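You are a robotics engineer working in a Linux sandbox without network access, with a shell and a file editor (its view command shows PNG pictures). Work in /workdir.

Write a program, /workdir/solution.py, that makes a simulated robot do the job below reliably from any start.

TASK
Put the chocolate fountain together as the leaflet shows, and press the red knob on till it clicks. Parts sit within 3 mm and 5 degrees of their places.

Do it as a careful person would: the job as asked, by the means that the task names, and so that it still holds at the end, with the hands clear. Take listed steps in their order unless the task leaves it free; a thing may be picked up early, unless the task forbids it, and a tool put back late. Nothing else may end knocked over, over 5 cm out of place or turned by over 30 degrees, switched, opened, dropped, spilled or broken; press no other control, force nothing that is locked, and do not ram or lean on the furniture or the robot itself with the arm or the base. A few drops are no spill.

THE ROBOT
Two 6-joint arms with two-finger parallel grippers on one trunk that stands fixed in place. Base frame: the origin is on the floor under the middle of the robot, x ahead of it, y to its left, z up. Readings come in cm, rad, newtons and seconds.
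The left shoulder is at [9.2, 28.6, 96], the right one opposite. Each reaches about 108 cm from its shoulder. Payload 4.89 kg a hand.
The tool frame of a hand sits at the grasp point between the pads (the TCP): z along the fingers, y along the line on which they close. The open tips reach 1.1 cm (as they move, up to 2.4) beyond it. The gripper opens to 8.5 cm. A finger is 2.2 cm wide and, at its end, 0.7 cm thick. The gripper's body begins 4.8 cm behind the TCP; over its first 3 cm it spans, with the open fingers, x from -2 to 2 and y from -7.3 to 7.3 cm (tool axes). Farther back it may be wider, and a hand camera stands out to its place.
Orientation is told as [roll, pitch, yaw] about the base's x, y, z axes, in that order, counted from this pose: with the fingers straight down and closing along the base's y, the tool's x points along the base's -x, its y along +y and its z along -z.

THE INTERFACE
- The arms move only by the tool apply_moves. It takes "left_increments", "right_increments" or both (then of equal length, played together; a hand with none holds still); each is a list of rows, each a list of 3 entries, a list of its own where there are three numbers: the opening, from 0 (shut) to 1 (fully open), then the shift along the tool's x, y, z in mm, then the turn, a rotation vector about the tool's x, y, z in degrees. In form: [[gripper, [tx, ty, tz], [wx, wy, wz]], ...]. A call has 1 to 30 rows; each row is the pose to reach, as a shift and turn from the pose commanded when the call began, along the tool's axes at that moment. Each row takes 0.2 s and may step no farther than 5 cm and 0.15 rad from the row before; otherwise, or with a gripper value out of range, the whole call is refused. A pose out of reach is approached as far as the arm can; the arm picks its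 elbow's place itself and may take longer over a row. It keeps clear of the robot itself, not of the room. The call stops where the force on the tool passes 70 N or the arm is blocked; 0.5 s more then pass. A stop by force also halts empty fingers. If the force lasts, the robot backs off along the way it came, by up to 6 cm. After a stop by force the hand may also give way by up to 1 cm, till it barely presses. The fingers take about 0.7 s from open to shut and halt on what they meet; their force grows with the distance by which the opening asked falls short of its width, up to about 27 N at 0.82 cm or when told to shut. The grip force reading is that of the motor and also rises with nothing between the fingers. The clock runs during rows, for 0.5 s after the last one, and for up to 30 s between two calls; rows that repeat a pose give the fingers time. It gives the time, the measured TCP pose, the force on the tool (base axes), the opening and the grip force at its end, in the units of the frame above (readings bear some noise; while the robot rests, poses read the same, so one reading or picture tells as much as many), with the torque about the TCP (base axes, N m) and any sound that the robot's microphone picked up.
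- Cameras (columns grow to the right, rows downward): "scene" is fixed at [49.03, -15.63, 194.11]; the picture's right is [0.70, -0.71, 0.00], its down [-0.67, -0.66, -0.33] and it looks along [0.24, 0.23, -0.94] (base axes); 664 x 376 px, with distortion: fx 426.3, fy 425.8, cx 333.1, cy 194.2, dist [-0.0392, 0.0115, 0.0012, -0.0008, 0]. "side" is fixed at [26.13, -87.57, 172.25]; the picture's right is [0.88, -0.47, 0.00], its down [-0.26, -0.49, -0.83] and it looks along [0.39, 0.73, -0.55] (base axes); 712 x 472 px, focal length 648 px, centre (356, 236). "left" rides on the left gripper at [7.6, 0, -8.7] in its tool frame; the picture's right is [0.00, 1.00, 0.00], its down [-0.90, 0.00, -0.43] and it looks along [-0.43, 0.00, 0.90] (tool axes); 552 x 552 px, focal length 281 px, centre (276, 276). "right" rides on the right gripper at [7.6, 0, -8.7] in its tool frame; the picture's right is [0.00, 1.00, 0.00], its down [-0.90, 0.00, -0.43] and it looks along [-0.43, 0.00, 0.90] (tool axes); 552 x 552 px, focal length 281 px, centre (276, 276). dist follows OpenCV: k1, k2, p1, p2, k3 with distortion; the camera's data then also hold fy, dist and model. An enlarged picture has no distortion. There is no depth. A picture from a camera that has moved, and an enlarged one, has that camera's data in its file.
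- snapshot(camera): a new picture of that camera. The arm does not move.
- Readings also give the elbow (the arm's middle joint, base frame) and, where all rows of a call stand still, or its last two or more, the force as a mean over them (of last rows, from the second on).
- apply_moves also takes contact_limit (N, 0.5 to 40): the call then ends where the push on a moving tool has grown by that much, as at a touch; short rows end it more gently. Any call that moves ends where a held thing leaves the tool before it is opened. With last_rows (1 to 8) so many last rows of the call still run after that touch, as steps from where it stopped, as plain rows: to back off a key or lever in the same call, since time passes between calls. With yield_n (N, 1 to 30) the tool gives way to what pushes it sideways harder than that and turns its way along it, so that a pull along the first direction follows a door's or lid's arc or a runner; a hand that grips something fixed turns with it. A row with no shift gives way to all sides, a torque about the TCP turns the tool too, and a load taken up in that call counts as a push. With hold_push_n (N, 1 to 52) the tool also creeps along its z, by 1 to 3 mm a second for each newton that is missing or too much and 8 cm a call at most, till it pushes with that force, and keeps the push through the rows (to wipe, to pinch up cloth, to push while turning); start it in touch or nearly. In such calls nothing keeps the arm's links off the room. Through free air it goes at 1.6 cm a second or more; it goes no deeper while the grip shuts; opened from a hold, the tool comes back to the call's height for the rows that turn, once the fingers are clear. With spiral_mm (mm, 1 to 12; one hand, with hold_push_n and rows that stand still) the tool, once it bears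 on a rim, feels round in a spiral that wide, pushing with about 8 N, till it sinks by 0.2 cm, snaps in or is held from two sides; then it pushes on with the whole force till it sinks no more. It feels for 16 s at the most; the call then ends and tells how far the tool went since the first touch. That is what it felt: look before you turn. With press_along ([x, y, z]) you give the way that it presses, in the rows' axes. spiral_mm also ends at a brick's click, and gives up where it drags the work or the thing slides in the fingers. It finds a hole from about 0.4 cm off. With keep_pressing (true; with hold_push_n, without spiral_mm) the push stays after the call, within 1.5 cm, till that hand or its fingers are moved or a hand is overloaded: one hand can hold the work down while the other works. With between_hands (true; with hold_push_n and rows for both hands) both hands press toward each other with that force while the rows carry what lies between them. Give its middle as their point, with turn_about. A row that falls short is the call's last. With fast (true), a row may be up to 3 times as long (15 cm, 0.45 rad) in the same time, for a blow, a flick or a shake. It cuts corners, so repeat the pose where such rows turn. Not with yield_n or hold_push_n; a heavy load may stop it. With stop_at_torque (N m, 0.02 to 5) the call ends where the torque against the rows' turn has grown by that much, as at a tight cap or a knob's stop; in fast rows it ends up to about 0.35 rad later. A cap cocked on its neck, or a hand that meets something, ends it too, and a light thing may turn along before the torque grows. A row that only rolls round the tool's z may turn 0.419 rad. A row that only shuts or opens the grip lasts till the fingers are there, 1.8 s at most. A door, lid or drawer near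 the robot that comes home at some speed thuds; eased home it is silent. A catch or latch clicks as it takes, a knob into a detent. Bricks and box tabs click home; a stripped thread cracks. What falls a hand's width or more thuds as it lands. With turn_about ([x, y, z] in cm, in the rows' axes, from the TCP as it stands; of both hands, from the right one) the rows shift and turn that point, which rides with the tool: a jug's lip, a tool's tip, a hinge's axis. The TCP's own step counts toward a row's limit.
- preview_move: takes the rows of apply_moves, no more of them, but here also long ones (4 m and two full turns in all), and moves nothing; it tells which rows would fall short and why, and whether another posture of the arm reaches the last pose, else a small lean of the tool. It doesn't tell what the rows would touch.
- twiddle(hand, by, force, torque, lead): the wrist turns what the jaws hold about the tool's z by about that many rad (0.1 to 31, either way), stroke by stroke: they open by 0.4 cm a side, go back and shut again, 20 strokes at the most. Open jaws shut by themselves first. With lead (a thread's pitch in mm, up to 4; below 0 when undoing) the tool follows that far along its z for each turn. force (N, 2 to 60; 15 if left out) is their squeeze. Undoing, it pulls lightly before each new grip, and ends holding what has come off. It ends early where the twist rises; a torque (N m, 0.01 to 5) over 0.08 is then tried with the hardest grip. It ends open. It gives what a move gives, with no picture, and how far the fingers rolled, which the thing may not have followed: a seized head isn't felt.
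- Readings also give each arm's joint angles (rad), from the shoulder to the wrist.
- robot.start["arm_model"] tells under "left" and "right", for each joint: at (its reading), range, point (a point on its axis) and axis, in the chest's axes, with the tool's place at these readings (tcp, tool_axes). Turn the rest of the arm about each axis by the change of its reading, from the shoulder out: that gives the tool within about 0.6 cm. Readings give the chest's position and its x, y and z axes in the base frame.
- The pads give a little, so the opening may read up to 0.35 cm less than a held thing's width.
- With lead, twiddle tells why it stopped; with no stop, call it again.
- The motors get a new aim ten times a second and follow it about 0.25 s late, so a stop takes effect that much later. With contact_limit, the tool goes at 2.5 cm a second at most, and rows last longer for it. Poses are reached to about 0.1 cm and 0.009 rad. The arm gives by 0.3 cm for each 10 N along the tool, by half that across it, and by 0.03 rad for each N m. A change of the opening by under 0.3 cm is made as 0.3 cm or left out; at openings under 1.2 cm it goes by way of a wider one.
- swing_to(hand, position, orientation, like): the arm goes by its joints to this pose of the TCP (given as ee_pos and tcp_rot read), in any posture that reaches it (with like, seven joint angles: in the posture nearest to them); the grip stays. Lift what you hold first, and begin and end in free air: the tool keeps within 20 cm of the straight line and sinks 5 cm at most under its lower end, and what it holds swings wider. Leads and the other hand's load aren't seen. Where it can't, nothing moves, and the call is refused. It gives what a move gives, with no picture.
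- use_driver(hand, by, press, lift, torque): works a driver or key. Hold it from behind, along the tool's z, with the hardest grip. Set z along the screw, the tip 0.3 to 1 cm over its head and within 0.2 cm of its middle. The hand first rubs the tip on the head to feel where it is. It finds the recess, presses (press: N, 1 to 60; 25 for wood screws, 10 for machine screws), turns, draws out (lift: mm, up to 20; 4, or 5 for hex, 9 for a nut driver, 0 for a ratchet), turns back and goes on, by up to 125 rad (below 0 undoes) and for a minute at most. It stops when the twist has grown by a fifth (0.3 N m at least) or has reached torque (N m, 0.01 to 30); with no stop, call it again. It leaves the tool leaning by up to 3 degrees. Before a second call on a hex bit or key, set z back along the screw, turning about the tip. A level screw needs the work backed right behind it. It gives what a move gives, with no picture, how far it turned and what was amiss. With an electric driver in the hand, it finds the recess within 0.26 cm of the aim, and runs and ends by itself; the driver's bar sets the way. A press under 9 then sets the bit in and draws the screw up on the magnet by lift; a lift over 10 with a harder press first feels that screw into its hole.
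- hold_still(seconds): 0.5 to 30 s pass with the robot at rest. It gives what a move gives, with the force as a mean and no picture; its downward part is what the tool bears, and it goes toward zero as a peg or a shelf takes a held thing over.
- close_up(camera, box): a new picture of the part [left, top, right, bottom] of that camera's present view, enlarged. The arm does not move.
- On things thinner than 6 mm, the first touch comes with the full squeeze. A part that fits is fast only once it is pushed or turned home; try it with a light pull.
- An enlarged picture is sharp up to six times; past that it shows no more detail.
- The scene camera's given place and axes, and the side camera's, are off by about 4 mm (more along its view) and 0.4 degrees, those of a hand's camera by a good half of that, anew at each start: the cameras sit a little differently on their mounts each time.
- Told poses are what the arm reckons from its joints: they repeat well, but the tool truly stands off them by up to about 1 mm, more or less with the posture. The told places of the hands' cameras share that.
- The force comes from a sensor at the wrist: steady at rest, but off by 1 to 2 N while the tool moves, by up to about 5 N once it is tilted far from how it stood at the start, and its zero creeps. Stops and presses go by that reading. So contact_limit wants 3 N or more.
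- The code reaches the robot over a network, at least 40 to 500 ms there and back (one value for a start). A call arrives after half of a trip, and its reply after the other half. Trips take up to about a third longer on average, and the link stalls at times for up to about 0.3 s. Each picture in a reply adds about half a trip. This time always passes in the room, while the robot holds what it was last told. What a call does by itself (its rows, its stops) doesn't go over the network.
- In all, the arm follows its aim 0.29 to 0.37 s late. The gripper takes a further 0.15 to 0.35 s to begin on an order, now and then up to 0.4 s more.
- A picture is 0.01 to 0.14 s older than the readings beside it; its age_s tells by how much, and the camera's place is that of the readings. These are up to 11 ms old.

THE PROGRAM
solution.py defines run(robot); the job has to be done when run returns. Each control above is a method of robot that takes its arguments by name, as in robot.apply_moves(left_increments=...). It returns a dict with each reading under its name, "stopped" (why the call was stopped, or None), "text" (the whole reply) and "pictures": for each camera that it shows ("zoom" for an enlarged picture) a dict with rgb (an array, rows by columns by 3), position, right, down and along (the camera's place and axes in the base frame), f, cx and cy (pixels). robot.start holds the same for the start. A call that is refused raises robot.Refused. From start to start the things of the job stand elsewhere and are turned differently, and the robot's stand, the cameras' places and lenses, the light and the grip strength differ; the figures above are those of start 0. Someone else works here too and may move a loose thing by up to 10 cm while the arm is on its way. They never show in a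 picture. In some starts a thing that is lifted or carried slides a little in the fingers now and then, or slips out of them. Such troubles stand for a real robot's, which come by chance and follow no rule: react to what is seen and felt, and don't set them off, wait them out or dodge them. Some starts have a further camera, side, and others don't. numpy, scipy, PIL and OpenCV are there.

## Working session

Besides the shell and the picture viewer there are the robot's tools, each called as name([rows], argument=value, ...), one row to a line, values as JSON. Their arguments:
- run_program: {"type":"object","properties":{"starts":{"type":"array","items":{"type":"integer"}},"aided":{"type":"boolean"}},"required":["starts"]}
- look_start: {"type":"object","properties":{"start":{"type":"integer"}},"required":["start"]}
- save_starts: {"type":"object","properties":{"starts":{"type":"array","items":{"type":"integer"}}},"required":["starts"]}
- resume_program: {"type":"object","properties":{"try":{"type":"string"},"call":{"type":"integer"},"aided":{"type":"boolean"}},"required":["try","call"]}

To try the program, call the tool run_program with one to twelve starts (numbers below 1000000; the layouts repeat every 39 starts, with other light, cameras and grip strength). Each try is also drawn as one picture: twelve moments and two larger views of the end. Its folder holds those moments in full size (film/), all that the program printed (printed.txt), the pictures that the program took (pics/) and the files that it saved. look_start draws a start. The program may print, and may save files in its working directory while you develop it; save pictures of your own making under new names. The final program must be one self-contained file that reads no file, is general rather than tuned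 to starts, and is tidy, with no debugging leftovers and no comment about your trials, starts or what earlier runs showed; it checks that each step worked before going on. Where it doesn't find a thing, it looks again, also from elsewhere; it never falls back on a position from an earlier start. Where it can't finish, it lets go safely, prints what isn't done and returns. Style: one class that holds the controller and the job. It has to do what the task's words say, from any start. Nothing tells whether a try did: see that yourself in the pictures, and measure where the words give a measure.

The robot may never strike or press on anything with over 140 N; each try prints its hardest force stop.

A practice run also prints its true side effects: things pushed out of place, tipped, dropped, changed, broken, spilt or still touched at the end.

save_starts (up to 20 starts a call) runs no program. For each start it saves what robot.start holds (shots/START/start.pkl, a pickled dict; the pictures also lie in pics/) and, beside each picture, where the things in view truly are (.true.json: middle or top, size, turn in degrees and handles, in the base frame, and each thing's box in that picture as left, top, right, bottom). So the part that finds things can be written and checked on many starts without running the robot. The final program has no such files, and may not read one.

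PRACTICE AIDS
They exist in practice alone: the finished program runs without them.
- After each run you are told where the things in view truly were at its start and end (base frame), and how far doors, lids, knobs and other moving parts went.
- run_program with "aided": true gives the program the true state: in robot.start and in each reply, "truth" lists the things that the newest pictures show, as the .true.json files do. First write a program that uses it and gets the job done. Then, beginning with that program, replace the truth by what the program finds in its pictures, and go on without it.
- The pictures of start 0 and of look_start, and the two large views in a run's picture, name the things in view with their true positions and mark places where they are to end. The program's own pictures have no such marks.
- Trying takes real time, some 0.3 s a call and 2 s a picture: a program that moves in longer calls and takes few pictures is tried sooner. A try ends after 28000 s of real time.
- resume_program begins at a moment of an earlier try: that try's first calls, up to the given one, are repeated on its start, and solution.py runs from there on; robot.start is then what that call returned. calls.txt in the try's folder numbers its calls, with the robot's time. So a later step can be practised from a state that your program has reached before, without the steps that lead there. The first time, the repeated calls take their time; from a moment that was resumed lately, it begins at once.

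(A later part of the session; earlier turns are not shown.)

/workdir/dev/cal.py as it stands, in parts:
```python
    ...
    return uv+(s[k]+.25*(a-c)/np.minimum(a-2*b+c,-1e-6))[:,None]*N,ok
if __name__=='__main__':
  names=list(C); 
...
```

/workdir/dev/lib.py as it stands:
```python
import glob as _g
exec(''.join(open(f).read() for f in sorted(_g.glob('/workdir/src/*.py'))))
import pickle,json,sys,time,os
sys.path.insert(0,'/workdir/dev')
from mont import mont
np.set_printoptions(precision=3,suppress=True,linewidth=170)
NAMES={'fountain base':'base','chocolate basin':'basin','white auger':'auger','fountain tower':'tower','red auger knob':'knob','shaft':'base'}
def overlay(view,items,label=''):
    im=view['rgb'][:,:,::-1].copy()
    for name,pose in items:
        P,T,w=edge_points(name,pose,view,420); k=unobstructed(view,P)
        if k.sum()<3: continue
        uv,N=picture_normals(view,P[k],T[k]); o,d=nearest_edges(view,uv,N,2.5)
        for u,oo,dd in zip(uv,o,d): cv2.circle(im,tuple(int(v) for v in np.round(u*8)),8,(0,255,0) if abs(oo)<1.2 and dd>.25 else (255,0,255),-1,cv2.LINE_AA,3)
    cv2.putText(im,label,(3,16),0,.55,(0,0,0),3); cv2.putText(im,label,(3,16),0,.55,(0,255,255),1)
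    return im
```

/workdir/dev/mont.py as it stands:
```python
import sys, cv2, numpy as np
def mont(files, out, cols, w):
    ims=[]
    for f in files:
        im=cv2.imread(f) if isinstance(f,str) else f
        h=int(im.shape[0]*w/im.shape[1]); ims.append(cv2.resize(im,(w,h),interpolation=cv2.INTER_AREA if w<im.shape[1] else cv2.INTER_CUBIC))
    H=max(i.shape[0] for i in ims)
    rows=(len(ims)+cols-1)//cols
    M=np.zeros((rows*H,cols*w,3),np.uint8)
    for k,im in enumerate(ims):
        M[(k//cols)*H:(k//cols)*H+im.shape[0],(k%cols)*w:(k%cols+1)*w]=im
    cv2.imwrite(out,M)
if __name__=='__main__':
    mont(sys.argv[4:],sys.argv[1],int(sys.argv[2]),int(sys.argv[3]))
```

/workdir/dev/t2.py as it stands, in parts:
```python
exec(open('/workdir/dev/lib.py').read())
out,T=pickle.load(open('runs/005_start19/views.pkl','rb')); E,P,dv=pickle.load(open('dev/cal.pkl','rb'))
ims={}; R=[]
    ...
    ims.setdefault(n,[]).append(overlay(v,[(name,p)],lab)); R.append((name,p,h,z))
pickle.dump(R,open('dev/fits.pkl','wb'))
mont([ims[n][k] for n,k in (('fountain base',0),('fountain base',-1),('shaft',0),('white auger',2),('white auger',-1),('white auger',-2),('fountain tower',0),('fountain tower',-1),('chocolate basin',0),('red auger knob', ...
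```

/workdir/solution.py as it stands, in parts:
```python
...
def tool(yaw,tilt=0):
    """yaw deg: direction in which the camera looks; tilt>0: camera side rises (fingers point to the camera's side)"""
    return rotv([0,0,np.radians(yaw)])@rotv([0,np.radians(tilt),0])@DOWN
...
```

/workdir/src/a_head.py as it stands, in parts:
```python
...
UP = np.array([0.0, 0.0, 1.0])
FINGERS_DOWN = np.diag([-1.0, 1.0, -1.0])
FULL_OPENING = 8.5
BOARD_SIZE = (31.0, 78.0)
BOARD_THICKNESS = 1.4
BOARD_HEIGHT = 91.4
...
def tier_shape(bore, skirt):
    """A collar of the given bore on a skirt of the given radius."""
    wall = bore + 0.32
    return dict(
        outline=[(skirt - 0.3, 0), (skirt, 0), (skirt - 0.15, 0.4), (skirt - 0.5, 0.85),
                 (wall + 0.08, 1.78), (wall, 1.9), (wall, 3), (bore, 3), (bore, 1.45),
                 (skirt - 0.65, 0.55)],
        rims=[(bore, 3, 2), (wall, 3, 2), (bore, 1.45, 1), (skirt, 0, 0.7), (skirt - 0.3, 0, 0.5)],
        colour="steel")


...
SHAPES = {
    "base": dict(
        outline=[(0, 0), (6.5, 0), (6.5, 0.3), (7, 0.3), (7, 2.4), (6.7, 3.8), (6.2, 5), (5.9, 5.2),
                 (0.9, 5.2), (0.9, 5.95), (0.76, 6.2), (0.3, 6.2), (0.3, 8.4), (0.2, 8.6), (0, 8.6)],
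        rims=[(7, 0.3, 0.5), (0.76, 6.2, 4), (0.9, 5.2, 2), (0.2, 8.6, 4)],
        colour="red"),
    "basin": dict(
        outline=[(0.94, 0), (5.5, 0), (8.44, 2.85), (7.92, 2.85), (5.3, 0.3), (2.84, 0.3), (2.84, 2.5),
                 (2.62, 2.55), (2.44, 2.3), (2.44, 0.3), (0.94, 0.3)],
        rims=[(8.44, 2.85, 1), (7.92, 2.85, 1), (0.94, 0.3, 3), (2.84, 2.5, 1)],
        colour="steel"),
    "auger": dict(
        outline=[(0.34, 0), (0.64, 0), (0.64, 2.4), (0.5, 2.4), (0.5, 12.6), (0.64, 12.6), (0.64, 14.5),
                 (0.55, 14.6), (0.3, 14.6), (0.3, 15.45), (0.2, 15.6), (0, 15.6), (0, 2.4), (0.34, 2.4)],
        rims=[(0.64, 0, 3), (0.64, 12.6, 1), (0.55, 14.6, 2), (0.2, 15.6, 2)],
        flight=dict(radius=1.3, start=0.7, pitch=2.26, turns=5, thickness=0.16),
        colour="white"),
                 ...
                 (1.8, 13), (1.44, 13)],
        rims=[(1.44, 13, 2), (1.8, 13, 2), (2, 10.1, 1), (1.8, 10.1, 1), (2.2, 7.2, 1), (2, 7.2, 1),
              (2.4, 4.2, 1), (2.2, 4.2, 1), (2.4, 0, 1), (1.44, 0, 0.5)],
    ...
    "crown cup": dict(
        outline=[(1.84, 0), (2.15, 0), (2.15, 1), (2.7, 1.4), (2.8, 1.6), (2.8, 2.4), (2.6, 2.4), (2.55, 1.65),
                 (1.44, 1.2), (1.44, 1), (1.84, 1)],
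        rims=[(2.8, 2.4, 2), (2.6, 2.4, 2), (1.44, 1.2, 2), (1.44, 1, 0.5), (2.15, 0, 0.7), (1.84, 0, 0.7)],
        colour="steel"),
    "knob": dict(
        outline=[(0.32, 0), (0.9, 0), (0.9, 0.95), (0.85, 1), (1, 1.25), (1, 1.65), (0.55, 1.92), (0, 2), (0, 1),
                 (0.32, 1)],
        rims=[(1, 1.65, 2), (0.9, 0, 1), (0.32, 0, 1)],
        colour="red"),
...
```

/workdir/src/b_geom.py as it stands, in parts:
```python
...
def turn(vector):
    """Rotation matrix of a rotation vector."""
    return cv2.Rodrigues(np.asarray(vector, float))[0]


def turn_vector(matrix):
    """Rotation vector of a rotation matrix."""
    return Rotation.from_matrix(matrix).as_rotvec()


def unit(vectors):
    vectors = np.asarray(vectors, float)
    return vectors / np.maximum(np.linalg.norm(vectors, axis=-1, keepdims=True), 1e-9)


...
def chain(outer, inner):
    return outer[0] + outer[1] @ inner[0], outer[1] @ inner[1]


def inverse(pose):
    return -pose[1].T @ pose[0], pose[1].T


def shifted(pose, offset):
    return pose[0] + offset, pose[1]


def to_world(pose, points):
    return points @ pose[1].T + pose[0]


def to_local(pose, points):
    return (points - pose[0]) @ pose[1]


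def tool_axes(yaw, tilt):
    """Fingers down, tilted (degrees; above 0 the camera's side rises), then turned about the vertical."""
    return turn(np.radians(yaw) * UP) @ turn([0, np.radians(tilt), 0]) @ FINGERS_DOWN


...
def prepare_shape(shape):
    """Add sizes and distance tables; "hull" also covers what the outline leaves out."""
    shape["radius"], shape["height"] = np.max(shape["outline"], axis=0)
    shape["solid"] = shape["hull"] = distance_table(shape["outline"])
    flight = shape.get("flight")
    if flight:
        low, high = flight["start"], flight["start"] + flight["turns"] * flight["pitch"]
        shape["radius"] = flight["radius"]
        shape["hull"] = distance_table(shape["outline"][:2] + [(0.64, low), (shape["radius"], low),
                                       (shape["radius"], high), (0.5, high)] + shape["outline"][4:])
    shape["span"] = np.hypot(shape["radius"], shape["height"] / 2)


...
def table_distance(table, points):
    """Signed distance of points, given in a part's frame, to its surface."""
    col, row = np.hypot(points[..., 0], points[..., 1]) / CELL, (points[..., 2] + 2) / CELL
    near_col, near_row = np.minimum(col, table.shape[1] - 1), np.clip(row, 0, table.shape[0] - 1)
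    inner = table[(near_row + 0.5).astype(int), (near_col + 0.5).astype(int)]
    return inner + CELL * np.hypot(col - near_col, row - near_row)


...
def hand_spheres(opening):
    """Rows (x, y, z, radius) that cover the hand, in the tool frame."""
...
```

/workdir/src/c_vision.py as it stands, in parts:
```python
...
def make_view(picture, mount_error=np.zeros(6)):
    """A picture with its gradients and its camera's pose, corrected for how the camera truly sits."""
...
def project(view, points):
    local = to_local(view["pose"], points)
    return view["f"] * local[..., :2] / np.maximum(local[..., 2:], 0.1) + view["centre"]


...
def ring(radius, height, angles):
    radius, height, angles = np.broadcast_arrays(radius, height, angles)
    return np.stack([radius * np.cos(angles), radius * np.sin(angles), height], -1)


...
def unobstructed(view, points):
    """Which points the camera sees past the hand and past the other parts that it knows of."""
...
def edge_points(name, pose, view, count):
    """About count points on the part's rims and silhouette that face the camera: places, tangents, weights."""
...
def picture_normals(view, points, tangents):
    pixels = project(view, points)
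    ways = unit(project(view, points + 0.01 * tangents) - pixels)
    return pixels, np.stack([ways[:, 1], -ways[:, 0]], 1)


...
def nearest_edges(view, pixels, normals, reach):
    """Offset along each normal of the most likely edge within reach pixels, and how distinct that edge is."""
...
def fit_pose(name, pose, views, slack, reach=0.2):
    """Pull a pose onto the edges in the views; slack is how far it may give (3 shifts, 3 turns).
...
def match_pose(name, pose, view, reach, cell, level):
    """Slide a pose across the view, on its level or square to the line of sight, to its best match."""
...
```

View /workdir/pics/m1.png

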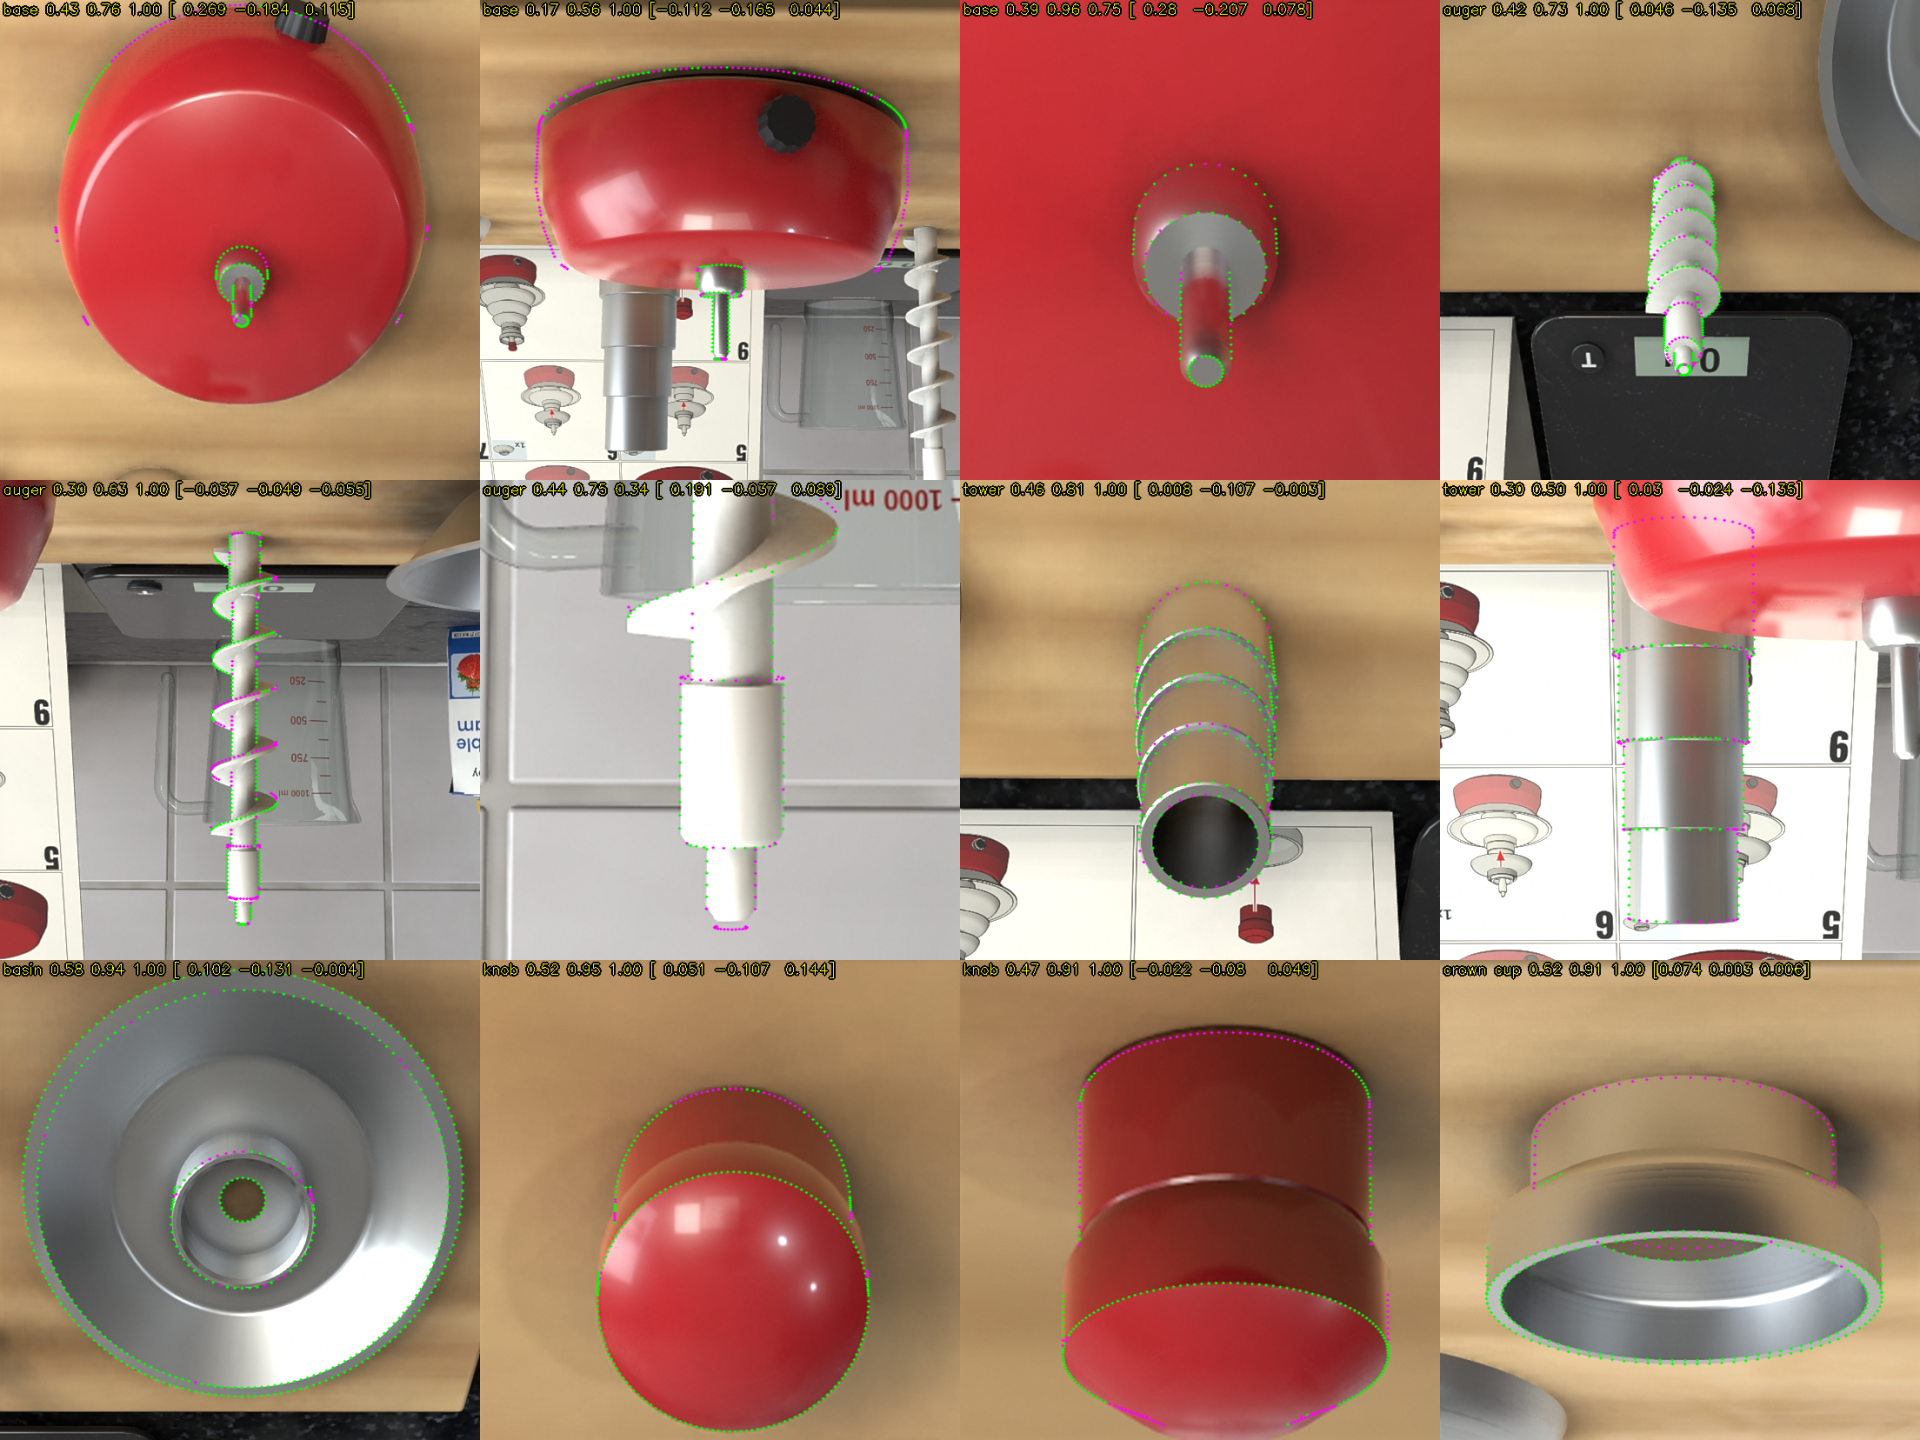

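```bash
cd /workdir; cat > dev/refine.py <<'EOF'
exec(open('/workdir/dev/lib.py').read())
def refine(name,items,reach=.12,anchor=None,sig=.04,tilt=False):
    """items: (view,pose). prints dr,dz per feature"""
    S=SHAPES[name]; feats={}; eq=[]
    for i,(v,p) in enumerate(items):
        P,T,w=edge_points(name,p,v,1200); k=unobstructed(v,P); P,T,w=P[k],T[k],w[k]
        uv,N=picture_normals(v,P,T); loc=to_local(v['pose'],P); pc=v['f']/np.median(loc[:,2])
        o,d=nearest_edges(v,uv,N,max(2.5,reach*pc))
        pull=(np.column_stack([N,-np.sum(N*loc[:,:2],1)/loc[:,2]])*v['f']/loc[:,2:])@v['pose'][1].T
        L=to_local(p,P); TL=T@p[1]; r=np.hypot(L[:,0],L[:,1]); pl=pull@p[1]; pr=(pl[:,:2]*L[:,:2]).sum(1)/r
        for j in range(len(P)):
            if d[j]<.25: continue
            if abs(TL[j,2])<1e-6: c={('rim',round(r[j],2),round(L[j,2],2),'r'):pr[j],('rim',round(r[j],2),round(L[j,2],2),'z'):pl[j,2]}
            elif name=='auger' and r[j]>1.2: c={('hel','r'):pr[j],('hel','z'):pl[j,2],('hel','pitch'):pl[j,2]*L[j,2]/2.26}
            else:
                ol=S['outline']; s=[k for k in range(len(ol)-1) if ol[k][1]<=L[j,2]<=ol[k+1][1]][0]; c={('sil',ol[s],ol[s+1]):pr[j]}
            c.update({(i,a):pl[j,a] for a in range(3)})
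            if tilt: c.update({(i,3+a):np.cross(L[j],pl[j])[a] for a in range(2)})
            for f in c: feats.setdefault(f,len(feats))
            eq.append((c,o[j],d[j]))
    A=np.zeros((len(eq),len(feats))); b=np.array([e[1] for e in eq]); w0=np.array([e[2] for e in eq]); w=w0
    for j,(c,_,_) in enumerate(eq):
        for f,x in c.items(): A[j,feats[f]]=x
    pri=np.array([(1/sig**2 if f[1]<3 else 1/.02**2) if isinstance(f[0],int) else (1e8 if anchor and f in anchor else 1/.2**2) for f in feats])
    for it in range(8):
        x=np.linalg.solve(A.T@(A*w[:,None]*.3)+np.diag(pri),A.T@(w*b*.3)); w=w0/(1+((A@x-b)/(2 if it<3 else .7))**2)
    print(name)
    for f,k in feats.items():
        if not isinstance(f[0],int): print('   ',*[float(a) if isinstance(a,np.floating) else a for a in f],'%.3f'%x[k],'n',int((A[:,k]!=0).sum()),'inl %.2f'%np.mean(abs(A@x-b)[A[:,k]!=0]<1))
if __name__=='__main__':
  R=pickle.load(open('dev/fits.pkl','rb')); E,P,dv=pickle.load(open('dev/cal.pkl','rb'))
  for name in sys.argv[1:]:
    it=[]
    ps=[p[0] for n,p,h,z in R if n==name]; c=np.median(ps,0); c[2]=91.4
    for n,p,h,z in R:
        if n==name and not(name=='base' and np.linalg.norm(p[0]-c)>.8):
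            v=make_view(z,E[h]); q=(c,turn(UP*-1.57))
            s,q=match_pose(name,q,v,.4,.04,False); q,m,_=fit_pose(name,q,[v],[.05,.05,.05,.001,.001,.001]); it.append((v,q))
    refine(name,it,reach=.25 if name=='base' else .08,anchor={('rim',1.8,13.0,'z'),('rim',.64,0.,'z'),('rim',.2,8.6,'z'),('rim',.9,0,'z'),('rim',2.8,2.4,'z'),('rim',2.56,3,'z'),('rim',2.16,3,'z'),('rim',2.36,3,'z'),('rim',.94,.3,'z')})
EOF
python3 dev/refine.py base auger tower knob basin 'crown cup' 'small tier' | awk '{printf "%s | ", $0} /^[a-z]/{print ""}' | tr -s ' '
```

```text
base | 
 rim 0.76 6.2 r -0.005 n 729 inl 0.96 | rim 0.76 6.2 z -0.014 n 729 inl 0.96 | rim 0.9 5.2 r 0.006 n 469 inl 0.73 | rim 0.9 5.2 z -0.018 n 469 inl 0.73 | rim 0.2 8.6 r 0.003 n 787 inl 0.83 | rim 0.2 8.6 z 0.000 n 787 inl 0.83 | sil (0.9, 5.2) (0.9, 5.95) 0.004 n 307 inl 0.59 | sil (0.3, 6.2) (0.3, 8.4) 0.003 n 809 inl 0.88 | rim 7.0 0.3 r 0.004 n 1192 inl 0.69 | rim 7.0 0.3 z 0.062 n 1192 inl 0.69 | sil (7, 0.3) (7, 2.4) 0.006 n 426 inl 0.76 | sil (7, 2.4) (6.7, 3.8) -0.069 n 118 inl 0.76 | sil (6.7, 3.8) (6.2, 5) -0.220 n 260 inl 0.76 | sil (6.2, 5) (5.9, 5.2) -0.215 n 12 inl 0.75 | auger | 
 rim 0.64 0.0 r 0.015 n 131 inl 0.71 | rim 0.64 0.0 z 0.000 n 131 inl 0.71 | sil (0.5, 2.4) (0.5, 12.6) 0.005 n 528 inl 0.89 | hel r 0.002 n 5428 inl 0.72 | hel z -0.107 n 5428 inl 0.72 | hel pitch 0.024 n 5428 inl 0.72 | rim 0.64 12.6 r -0.013 n 432 inl 0.53 | rim 0.64 12.6 z 0.072 n 432 inl 0.53 | rim 0.55 14.6 r 0.011 n 656 inl 0.51 | rim 0.55 14.6 z 0.041 n 656 inl 0.51 | rim 0.2 15.6 r 0.004 n 683 inl 0.60 | rim 0.2 15.6 z -0.029 n 683 inl 0.60 | sil (0.64, 12.6) (0.64, 14.5) -0.012 n 666 inl 0.84 | sil (0.3, 14.6) (0.3, 15.45) 0.004 n 334 inl 0.70 | sil (0.64, 0) (0.64, 2.4) 0.018 n 120 inl 0.85 | tower | 
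 rim 1.44 13.0 r -0.003 n 150 inl 1.00 | rim 1.44 13.0 z 0.047 n 150 inl 1.00 | rim 1.8 13.0 r 0.003 n 217 inl 0.78 | rim 1.8 13.0 z 0.000 n 217 inl 0.78 | rim 2.0 10.1 r -0.001 n 164 inl 0.54 | rim 2.0 10.1 z -0.038 n 164 inl 0.54 | rim 1.8 10.1 r 0.004 n 128 inl 0.90 | rim 1.8 10.1 z -0.036 n 128 inl 0.90 | rim 2.2 7.2 r 0.011 n 178 inl 0.80 | rim 2.2 7.2 z -0.009 n 178 inl 0.80 | rim 2.0 7.2 r -0.010 n 138 inl 0.86 | rim 2.0 7.2 z -0.029 n 138 inl 0.86 | rim 2.4 4.2 r 0.008 n 200 inl 0.73 | rim 2.4 4.2 z -0.017 n 200 inl 0.73 | rim 2.2 4.2 r -0.010 n 157 inl 0.87 | rim 2.2 4.2 z -0.035 n 157 inl 0.87 | rim 2.4 -0.0 r -0.012 n 104 inl 0.74 | rim 2.4 -0.0 z 0.049 n 104 inl 0.74 | sil (2.4, 0) (2.4, 4.2) -0.000 n 178 inl 0.78 | sil (2.2, 4.2) (2.2, 7.2) -0.003 n 155 inl 0.80 | sil (2, 7.2) (2, 10.1) -0.002 n 134 inl 0.82 | sil (1.8, 10.1) (1.8, 13) 0.000 n 142 inl 0.75 | knob | 
 rim 1.0 1.65 r -0.001 n 2454 inl 0.97 | rim 1.0 1.65 z 0.056 n 2454 inl 0.97 | rim 0.9 -0.0 r -0.007 n 1035 inl 0.74 | rim 0.9 -0.0 z -0.000 n 1035 inl 0.74 | sil (0.9, 0) (0.9, 0.95) -0.006 n 185 inl 0.50 | sil (1, 1.25) (1, 1.65) -0.004 n 336 inl 0.87 | sil (1, 1.65) (0.55, 1.92) 0.175 n 74 inl 0.24 | basin | 
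 rim 8.44 2.85 r 0.000 n 2823 inl 0.96 | rim 8.44 2.85 z -0.024 n 2823 inl 0.96 | rim 7.92 2.85 r 0.009 n 2589 inl 0.97 | rim 7.92 2.85 z -0.006 n 2589 inl 0.97 | rim 0.94 0.3 r 0.004 n 375 inl 1.00 | rim 0.94 0.3 z 0.000 n 375 inl 1.00 | rim 2.84 2.5 r -0.015 n 889 inl 0.84 | rim 2.84 2.5 z -0.015 n 889 inl 0.84 | sil (5.5, 0) (8.44, 2.85) -0.021 n 293 inl 0.71 | crown cup | 
 rim 2.8 2.4 r 0.001 n 1449 inl 0.99 | rim 2.8 2.4 z -0.000 n 1449 inl 0.99 | rim 2.6 2.4 r -0.004 n 1397 inl 0.94 | rim 2.6 2.4 z 0.001 n 1397 inl 0.94 | rim 1.44 1.2 r 0.005 n 703 inl 0.98 | rim 1.44 1.2 z -0.000 n 703 inl 0.98 | rim 1.44 1.0 r -0.001 n 459 inl 0.29 | rim 1.44 1.0 z 0.032 n 459 inl 0.29 | rim 1.84 0.0 r -0.037 n 41 inl 0.29 | rim 1.84 0.0 z 0.077 n 41 inl 0.29 | sil (2.8, 1.6) (2.8, 2.4) -0.001 n 156 inl 0.94 | rim 2.15 -0.0 r 0.051 n 99 inl 0.95 | rim 2.15 -0.0 z -0.002 n 99 inl 0.95 | sil (2.15, 0) (2.15, 1) 0.054 n 21 inl 0.86 | sil (2.15, 1) (2.7, 1.4) 0.041 n 22 inl 0.32 | small tier | 
 rim 1.84 3.0 r -0.002 n 924 inl 0.98 | rim 1.84 3.0 z 0.004 n 924 inl 0.98 | rim 2.16 3.0 r -0.001 n 1058 inl 0.95 | rim 2.16 3.0 z 0.000 n 1058 inl 0.95 | rim 1.84 1.45 r -0.000 n 418 inl 0.96 | rim 1.84 1.45 z 0.049 n 418 inl 0.96 | rim 3.9 0.0 r -0.004 n 1383 inl 0.81 | rim 3.9 0.0 z -0.007 n 1383 inl 0.81 | sil (3.9, 0) (3.75, 0.4) -0.014 n 48 inl 0.71 | sil (2.16, 1.9) (2.16, 3) 0.003 n 191 inl 0.62 | sil (3.75, 0.4) (3.4, 0.85) 0.057 n 17 inl 0.29 | sil (3.4, 0.85) (2.24, 1.78) 0.048 n 35 inl 0.20 | 
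```

```bash
cd /workdir; python3 - <<'EOF'
import re
p='src/a_head.py'; s=open(p).read()
s=s.replace("(bore, 3), (bore, 1.45),","(bore, 3), (bore, 1.5),").replace("(bore, 1.45, 1)","(bore, 1.5, 1)")
s=s.replace("(6.5, 0.3), (7, 0.3), (7, 2.4), (6.7, 3.8), (6.2, 5), (5.9, 5.2)","(6.5, 0.4), (7, 0.4), (7, 2.4), (6.6, 3.8), (6, 5), (5.7, 5.2)").replace("(7, 0.3, 0.5)","(7, 0.4, 0.5)")
s=s.replace("(5.5, 0), (8.44, 2.85), (7.92, 2.85)","(5.5, 0), (8.44, 2.83), (7.93, 2.84)").replace("(8.44, 2.85, 1), (7.92, 2.85, 1)","(8.44, 2.83, 1), (7.93, 2.84, 1)").replace("(2.84, 2.5, 1)","(2.83, 2.49, 1)")
s=s.replace("(0.64, 0), (0.64, 2.4), (0.5, 2.4), (0.5, 12.6), (0.64, 12.6), (0.64, 14.5)","(0.65, 0), (0.65, 2.4), (0.5, 2.4), (0.5, 12.65), (0.63, 12.65), (0.63, 14.5)").replace("(0.64, 0, 3), (0.64, 12.6, 1)","(0.65, 0, 3), (0.63, 12.65, 1)").replace("start=0.7, pitch=2.26","start=0.6, pitch=2.28")
s=s.replace("4.2)","4.13)").replace("7.2)","7.13)").replace("10.1)","10.02)").replace("4.2, 1)","4.13, 1)").replace("7.2, 1)","7.13, 1)").replace("10.1, 1)","10.02, 1)").replace("(1.8, 13, 2)","(1.8, 12.95, 2)")
s=s.replace("(2.15, 0), (2.15, 1), (2.7, 1.4)","(2.2, 0), (2.2, 1), (2.74, 1.4)").replace("(2.15, 0, 0.7)","(2.2, 0, 0.7)")
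s=s.replace("(1, 1.65), (0.55, 1.92)","(1, 1.7), (0.6, 1.97)").replace("(1, 1.65, 2)","(1, 1.7, 2)")
open(p,'w').write(s)
p='src/b_geom.py'; s=open(p).read(); s=s.replace("(0.64, low)","(0.65, low)"); open(p,'w').write(s)
EOF
cat > src/d_arm.py <<'EOF'
# ---------------------------------------------------------------- arms and paths

def arm_geometry(start, hand):
    """Link lengths and joint ranges of an arm; the left one is treated as the right one's mirror image."""
    model = start["arm_model"][hand]
    point, axis = np.array(model["point"]), np.array(model["axis"])
    across = unit(axis[1])
    upper, fore = (np.linalg.norm(np.cross(point[b] - point[a], across)) for a, b in ((1, 3), (3, 4)))
    limits = np.array(model["range"])[[0, 1, 3, 4, 5, 6]] + (0.08, -0.08)
    limits[2:5] = (0.3, 2.6), (0.4, 4.1), (0.3, 2.45)
    mirror = np.array([1, -1 if hand == "left" else 1, 1])
    return dict(mirror=mirror, root=(point[0] + start["chest position"]) * mirror, upper=upper, fore=fore,
                offset=abs((point[5] - point[0]) @ across), wrist=abs((point[6] - point[5]) @ axis[5]),
                hand=(model["tcp"] - point[5]) @ model["tool_axes"][2], limits=limits)


def joints_for(arm, pose):
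    """Joint angles, elbow up, that put the tool at a pose; None if that isn't comfortably in reach."""
    axes = pose[1] * arm["mirror"][:, None] * arm["mirror"]
    centre = pose[0] * arm["mirror"] - arm["hand"] * axes[:, 2] - arm["root"]
    pan = np.arctan2(centre[1], centre[0]) - np.arcsin(min(arm["offset"] / np.hypot(centre[0], centre[1]), 1))
    ahead, across = np.array([np.cos(pan), np.sin(pan), 0]), np.array([-np.sin(pan), np.cos(pan), 0])
    link = unit(np.cross(axes[:, 2], across))
    out, high = (centre - arm["wrist"] * link) @ ahead, centre[2] - arm["wrist"] * link[2]
    cosine = (out ** 2 + high ** 2 - arm["upper"] ** 2 - arm["fore"] ** 2) / (2 * arm["upper"] * arm["fore"])
    elbow = np.arccos(np.clip(cosine, -1, 1))
    lift = np.arctan2(out, high) - np.arctan2(arm["fore"] * np.sin(elbow), arm["upper"] + arm["fore"] * cosine)
    joints = np.array([pan, lift, elbow, (lift + elbow + np.pi / 2 - np.arctan2(link @ ahead, link[2])) % (2 * np.pi),
                       np.arccos(np.clip(axes[:, 2] @ across, -1, 1)),
                       np.arctan2(axes[:, 1] @ link, -axes[:, 0] @ link)])
    return joints if np.all((joints > arm["limits"][:, 0]) & (joints < arm["limits"][:, 1])) else None


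def arm_at(arm, joints):
    """The tool's pose at these joint angles, and spheres that cover the forearm and wrist."""
    pan, lift, elbow, pitch, bend, roll = joints
    ahead, across = np.array([np.cos(pan), np.sin(pan), 0]), np.array([-np.sin(pan), np.cos(pan), 0])
    upper, fore, link = (np.sin(a) * ahead + np.cos(a) * UP
                         for a in (lift, lift + elbow, lift + elbow + np.pi / 2 - pitch))
    end = arm["root"] + arm["upper"] * upper + arm["fore"] * fore
    wrist = end + arm["offset"] * across
    z = np.cos(bend) * across + np.sin(bend) * np.cross(across, link)
    x = -np.cos(roll) * link - np.sin(roll) * np.cross(z, link)
    centres = ([end - fore * back for back in (0, 6, 12, 20, 28)] + [end + across * k for k in (-2, 5, 9)]
               + [wrist + link * k for k in (-2, 2, 6)])
    axes = np.stack([x, np.cross(z, x), z], 1) * arm["mirror"][:, None] * arm["mirror"]
    return (((wrist + arm["wrist"] * link + arm["hand"] * z) * arm["mirror"], axes),
            np.column_stack([np.array(centres) * arm["mirror"], np.full(len(centres), 4.9)]))


def sample_leg(pose_at, step):
    """Poses along a curve, eased at both ends, at most step cm and a proportionate turn apart."""
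    probes = [pose_at(share) for share in np.linspace(0, 1, 9)]
    pace = max(max(np.linalg.norm(b[0] - a[0]) / step, np.linalg.norm(turn_vector(b[1] @ a[1].T)) / (0.03 * step))
               for a, b in zip(probes, probes[1:]))
    speeds = np.concatenate([[0.35, 0.7], np.ones(max(int(np.ceil(8 * pace - 1.9)), 0)), [0.6, 0.25]])
    return [pose_at(share) for share in np.cumsum(speeds) / speeds.sum()]


def straight_leg(start, goal, step=4.0, laps=0):
    """A straight line on which the tool turns about the vertical and changes its tilt evenly."""
    first, last = (np.arctan2(-pose[1][0, 1], pose[1][1, 1]) for pose in (start, goal))
    sweep = (last - first + np.pi) % (2 * np.pi) - np.pi + 2 * np.pi * laps
    tilted = turn(-first * UP) @ start[1]
    change = turn_vector(turn(-last * UP) @ goal[1] @ tilted.T)
    return sample_leg(lambda share: (start[0] + share * (goal[0] - start[0]),
                                     turn((first + share * sweep) * UP) @ turn(share * change) @ tilted), step)


def joint_leg(arm, start, goal):
    """The path on which every joint turns evenly; None if an end is out of reach."""
    first, last = joints_for(arm, start), joints_for(arm, goal)
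    if first is None or last is None:
        return None
    return sample_leg(lambda share: arm_at(arm, first + share * (last - first))[0], 4.0)


def part_spheres(name):
    """Small spheres on a part's outer surface, in its own frame."""
    shape = SHAPES[name]
    corners = np.array([corner for corner in shape["outline"] if corner[0] > 0.3 * shape["radius"]])
    if "flight" in shape:
        corners = np.vstack([corners, [(shape["radius"], z) for z in np.arange(0.6, 12.5, 1.5)]])
    points = ring(corners[:, :1], corners[:, 1:], np.arange(16) * np.pi / 8).reshape(-1, 3)
    return np.column_stack([points, np.full(len(points), 0.1)])


def placed(pose, spheres):
    return np.column_stack([to_world(pose, spheres[:, :3]), spheres[:, 3]])


EOF
cat > src/e_class.py <<'EOF'
class Setback(Exception):
    """A step didn't work and has to be tried afresh."""


class FountainBuilder:
    """Drives both arms through the leaflet's steps."""

    def __init__(self, robot):
        self.robot = robot
        self.reading = {}
        self.tool = {}
        self.note(robot.start)
        self.arms = {hand: arm_geometry(robot.start, hand) for hand in HANDS}
        self.lenses = {camera: make_view(picture) for camera, picture in robot.start["pictures"].items()}
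        self.mount = {hand: chain(inverse(self.tool[hand]), self.lenses[hand]["told"]) for hand in HANDS}
        self.mount_error = {}
        self.opening = {hand: FULL_OPENING for hand in HANDS}
        self.held = {}
        self.board = None
        self.poses = {}
        self.fitted = ["base"]

    # ------------------------------------------------------------ moving

    def note(self, reply):
        """Keep the newest readings."""
        self.reading.update(reply)
        for hand in HANDS:
            if hand + "_ee_pos" in reply:
                self.tool[hand] = (np.array(reply[hand + "_ee_pos"], float),
                                   Rotation.from_euler("xyz", reply[hand + "_tcp_rot"]).as_matrix() @ FINGERS_DOWN)
        return reply

    def gap(self, hand):
        return self.reading[hand + "_finger_gap"]

    def follow(self, hand, path, **options):
        """Move the tool through the poses of a path; returns why it was stopped, or None."""
        for first in range(0, len(path), 30):
            here = self.tool[hand]
            rows = [[self.opening[hand] / FULL_OPENING, (10 * to_local(here, position)).tolist(),
                     np.degrees(turn_vector(here[1].T @ axes)).tolist()] for position, axes in path[first:first + 30]]
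            reply = self.note(self.robot.apply_moves(**{hand + "_increments": rows}, **options))
            if reply["stopped"]:
                return reply["stopped"]
        return None

    def set_opening(self, hand, opening):
        self.opening[hand] = float(np.clip(opening, 0, FULL_OPENING))
        self.follow(hand, [self.tool[hand]] * 3)

    def room(self, spheres, skip=()):
        """Least distance from spheres to the worktop, to what stands behind the board and to the parts."""
        centres, radii = spheres[:, :3], spheres[:, 3]
        if self.board is None:
            return np.min(centres[:, 2] - radii) - BOARD_HEIGHT - 18
        local = to_local(self.board, centres)
        beyond = np.column_stack([np.abs(local[:, :2]) - np.array(BOARD_SIZE) / 2, local[:, 2]])
        board = np.linalg.norm(np.maximum(beyond, 0), axis=1) + np.minimum(beyond.max(1), 0)
        behind = BOARD_SIZE[0] / 2 + 1 - local[:, 0]
        backdrop = np.maximum.reduce([behind, 0.89 * behind + 0.45 * (local[:, 2] - 3), local[:, 2] - 26.5])
        distance = np.minimum.reduce([board, local[:, 2] + BOARD_THICKNESS, backdrop])
        for name, pose in self.poses.items():
            if name not in skip:
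                distance = np.minimum(distance, table_distance(SHAPES[name]["hull"], to_local(pose, centres)))
        return np.min(distance - radii)

    def clearance(self, hand, pose, opening=None, skip=(), load=True):
        """Room around the arm, the hand and its load at a tool pose; minus infinity if that is out of reach."""
        joints = joints_for(self.arms[hand], pose)
        if joints is None:
            return -np.inf
        if opening is None:
            opening = max(self.gap(hand), self.opening[hand])
        spheres = [arm_at(self.arms[hand], joints)[1] + (0, 0, 0, 0.5), placed(pose, hand_spheres(opening))]
        if load and hand in self.held:
            name, grip = self.held[hand]
            spheres.append(placed(chain(pose, grip), part_spheres(name)))
        spheres = np.vstack(spheres)
        outward = spheres[:, 1] * -self.arms[hand]["mirror"][1]
        return min(self.room(spheres, skip), np.min(outward - spheres[:, 3]) + 42)

    def passable(self, hand, path, margin, start):
        """Whether the arm can follow a path from start without a jump of its joints and with room around it."""
        joints = [joints_for(self.arms[hand], pose) for pose in path]
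        if any(angles is None for angles in joints):
            return False
        first = joints_for(self.arms[hand], start)
        if np.abs(np.diff(joints if first is None else [first] + joints, axis=0)).max() > 0.6:
            return False
        for a, b in zip([start] + path, path):
            halfway = ((a[0] + b[0]) / 2, turn(turn_vector(b[1] @ a[1].T) / 2) @ a[1])
            if min(self.clearance(hand, halfway), self.clearance(hand, b)) < margin:
                return False
        return True

    def link(self, hand, start, goal, margin):
        """A free path in one leg, or None."""
        for laps in (0, 1, -1, None):
            path = joint_leg(self.arms[hand], start, goal) if laps is None else straight_leg(start, goal, laps=laps)
            if path and self.passable(hand, path, margin, start):
                return path
        return None

    def raised(self, hand, pose, rise):
        """A pose higher up, drawn toward the shoulder as far as the arm needs."""
        arm = self.arms[hand]
        inward = unit((arm["root"] * arm["mirror"] - pose[0]) * (1, 1, 0))
        for pull in (0, 4, 8, 12, 18, 25):
            higher = shifted(pose, rise * UP + pull * inward)
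            if joints_for(arm, higher) is not None:
                break
        return higher

    def route(self, hand, goal):
        """A free path to a pose: direct, else over the top, else by way of the hand's resting place."""
        start = self.tool[hand]
        ends = [min(2.0, max(self.clearance(hand, pose), -0.5) - 0.2) for pose in (start, goal)]
        path = self.link(hand, start, goal, 2.0) or (
            np.linalg.norm(goal[0] - start[0]) < 12 and self.link(hand, start, goal, min(ends)))
        if path:
            return path
        for via_rest, height in itertools.product((False, True), (16, 22, 28, 34, 40, 46)):
            over = [self.raised(hand, pose, max(BOARD_HEIGHT + height - pose[0][2], 0.1)) for pose in (start, goal)]
            stops = [start, over[0]] + [self.rest_pose(hand, 20)] * via_rest + [over[1], goal]
            margins = [ends[0]] + [2.0] * (1 + via_rest) + [ends[1]]
            path = []
            for a, b, margin in zip(stops, stops[1:], margins):
                leg = self.link(hand, a, b, margin)
                if leg is None:
                    break
                path += leg + [b]
            else:
                return path
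        return None

    def travel(self, hand, goal):
        """Go to a pose through free air."""
        path = self.route(hand, goal)
        if path is None:
            raise Setback("no free way for the %s hand" % hand)
        stop = self.follow(hand, path + [goal])
        if stop:
            raise Setback("the %s hand was stopped on its way: %s" % (hand, stop))
        self.settle(hand, goal, 0.3)

    def settle(self, hand, goal, tolerance):
        """Correct the tool's pose till it reads within tolerance of the goal."""
        for _ in range(4):
            position, axes = self.tool[hand]
            if (np.linalg.norm(goal[0] - position) < tolerance
                    and np.linalg.norm(turn_vector(goal[1] @ axes.T)) < max(tolerance / 10, 0.002)):
                return
            self.follow(hand, straight_leg(self.tool[hand], goal, 2.0) + [goal])

    def rest_pose(self, hand, sideways=56):
        return np.array([38, -sideways * self.arms[hand]["mirror"][1], BOARD_HEIGHT + 36]), tool_axes(0, 0)

    def park(self, hand):
        if np.linalg.norm(self.tool[hand][0] - self.rest_pose(hand)[0]) > 2:
            self.travel(hand, self.rest_pose(hand))

    # ------------------------------------------------------------ looking

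    def look(self, camera, point, radius, skip=()):
        """An enlarged view of a ball round a point, knowing what may be in the way; None if out of sight."""
        lens = self.lenses[camera]
        if camera in HANDS:
            lens = dict(lens, pose=chain(self.tool[camera], self.mount[camera]))
        size = np.array(lens["rgb"].shape[1::-1])
        offset = to_local(lens["pose"], point)
        pixel = project(lens, point)
        if offset[2] < 2 or np.any(pixel < 0) or np.any(pixel > size):
            return None
        half = max(lens["f"] * radius * np.linalg.norm(offset) / offset[2] ** 2, size.min() / 12)
        half = np.minimum(half * size / size.min(), size / 2)
        pixel = np.clip(pixel, half, size - half)
        box = [int(round(value)) for value in (*(pixel - half), *(pixel + half))]
        view = make_view(self.robot.close_up(camera=camera, box=box)["pictures"]["zoom"],
                         self.mount_error.get(camera, np.zeros(6)))
        if camera in HANDS:
            self.tool[camera] = chain(view["told"], inverse(self.mount[camera]))
        view["spheres"] = np.vstack([placed(self.tool[hand], hand_spheres(self.gap(hand))) for hand in HANDS])
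        carried = [(name, chain(self.tool[hand], grip)) for hand, (name, grip) in self.held.items()]
        view["others"] = [(name, pose) for name, pose in list(self.poses.items()) + carried if name not in skip]
        return view

EOF
sed -i 's/^FULL_OPENING = 8.5/HANDS = ("left", "right")\nFULL_OPENING = 8.5/' src/a_head.py
cat > dev/mk.sh <<'EOF'
#!/bin/bash
cd /workdir; cat src/*.py > solution.py; for f in "$@"; do echo >> solution.py; cat dev/$f >> solution.py; done; python3 -m py_compile solution.py
EOF
chmod +x dev/mk.sh
cat > dev/e4.py <<'EOF'
import pickle
def run(robot):
    b=FountainBuilder(robot); out={}
    for h in HANDS: b.park(h)
    print(b.reading['time_s'],b.tool['left'][0],b.tool['right'][0])
    T={t['name']:t for t in robot.start['truth']}
    a=np.array(T['white auger']['centre']); c=np.array([a[0]-9.5,a[1]-13.5,91.4])
    out['full']=robot.close_up(camera='scene',box=[0,0,664,376])['pictures']['zoom']
    def keep(v): return dict(rgb=v['rgb'],position=v['told'][0],right=v['told'][1][:,0],down=v['told'][1][:,1],along=v['told'][1][:,2],f=v['f'],cx=v['centre'][0]+.5,cy=v['centre'][1]+.5)
    out['scene']=[keep(b.look('scene',c+[-2,y,0],23)) for y in (-28,0,28)]
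    out['hand']=[]
    for h,y in (('left',20),('right',-20)):
        b.travel(h,(c+[-12,y,36],tool_axes(0,-20))); out['hand'].append(keep(b.look(h,c+[0,y,0],30))); b.park(h)
    pickle.dump((out,T,c),open('survey.pkl','wb'))
EOF
dev/mk.sh e4.py; cat > dev/t1.py <<'EOF'
exec(open('/workdir/dev/lib.py').read())
s=pickle.load(open('shots/0/start.pkl','rb'))
for h in HANDS:
    a=arm_geometry(s,h); print({k:v for k,v in a.items() if k!='limits'})
    p=(np.array([70,5,100.]),tool_axes(90 if h=='left' else -90,50)); q=joints_for(a,p); r=arm_at(a,q)[0]; print(q,r[0],abs(r[1]-p[1]).max())
EOF
python3 dev/t1.py
```

```text
{'mirror': array([ 1, -1,  1]), 'root': array([  6.  , -42.  ,  95.99]), 'upper': np.float64(42.49622529343464), 'fore': np.float64(39.204581233674254), 'offset': np.float64(13.402311006097607), 'wrist': np.float64(10.003615999999997), 'hand': np.float64(24.200506999999998)}
[0.078 0.509 1.552 2.154 0.702 1.692] [ 70.   5. 100.] 1.1102230246251565e-16
{'mirror': array([1, 1, 1]), 'root': array([  6.  , -42.  ,  95.99]), 'upper': np.float64(42.496956972590326), 'fore': np.float64(39.20049602593174), 'offset': np.float64(13.39971199846123), 'wrist': np.float64(10.000568000000001), 'hand': np.float64(24.198930000000004)}
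[0.226 0.607 1.439 2.307 0.728 1.914] [ 70.   5. 100.] 2.220446049250313e-16
```

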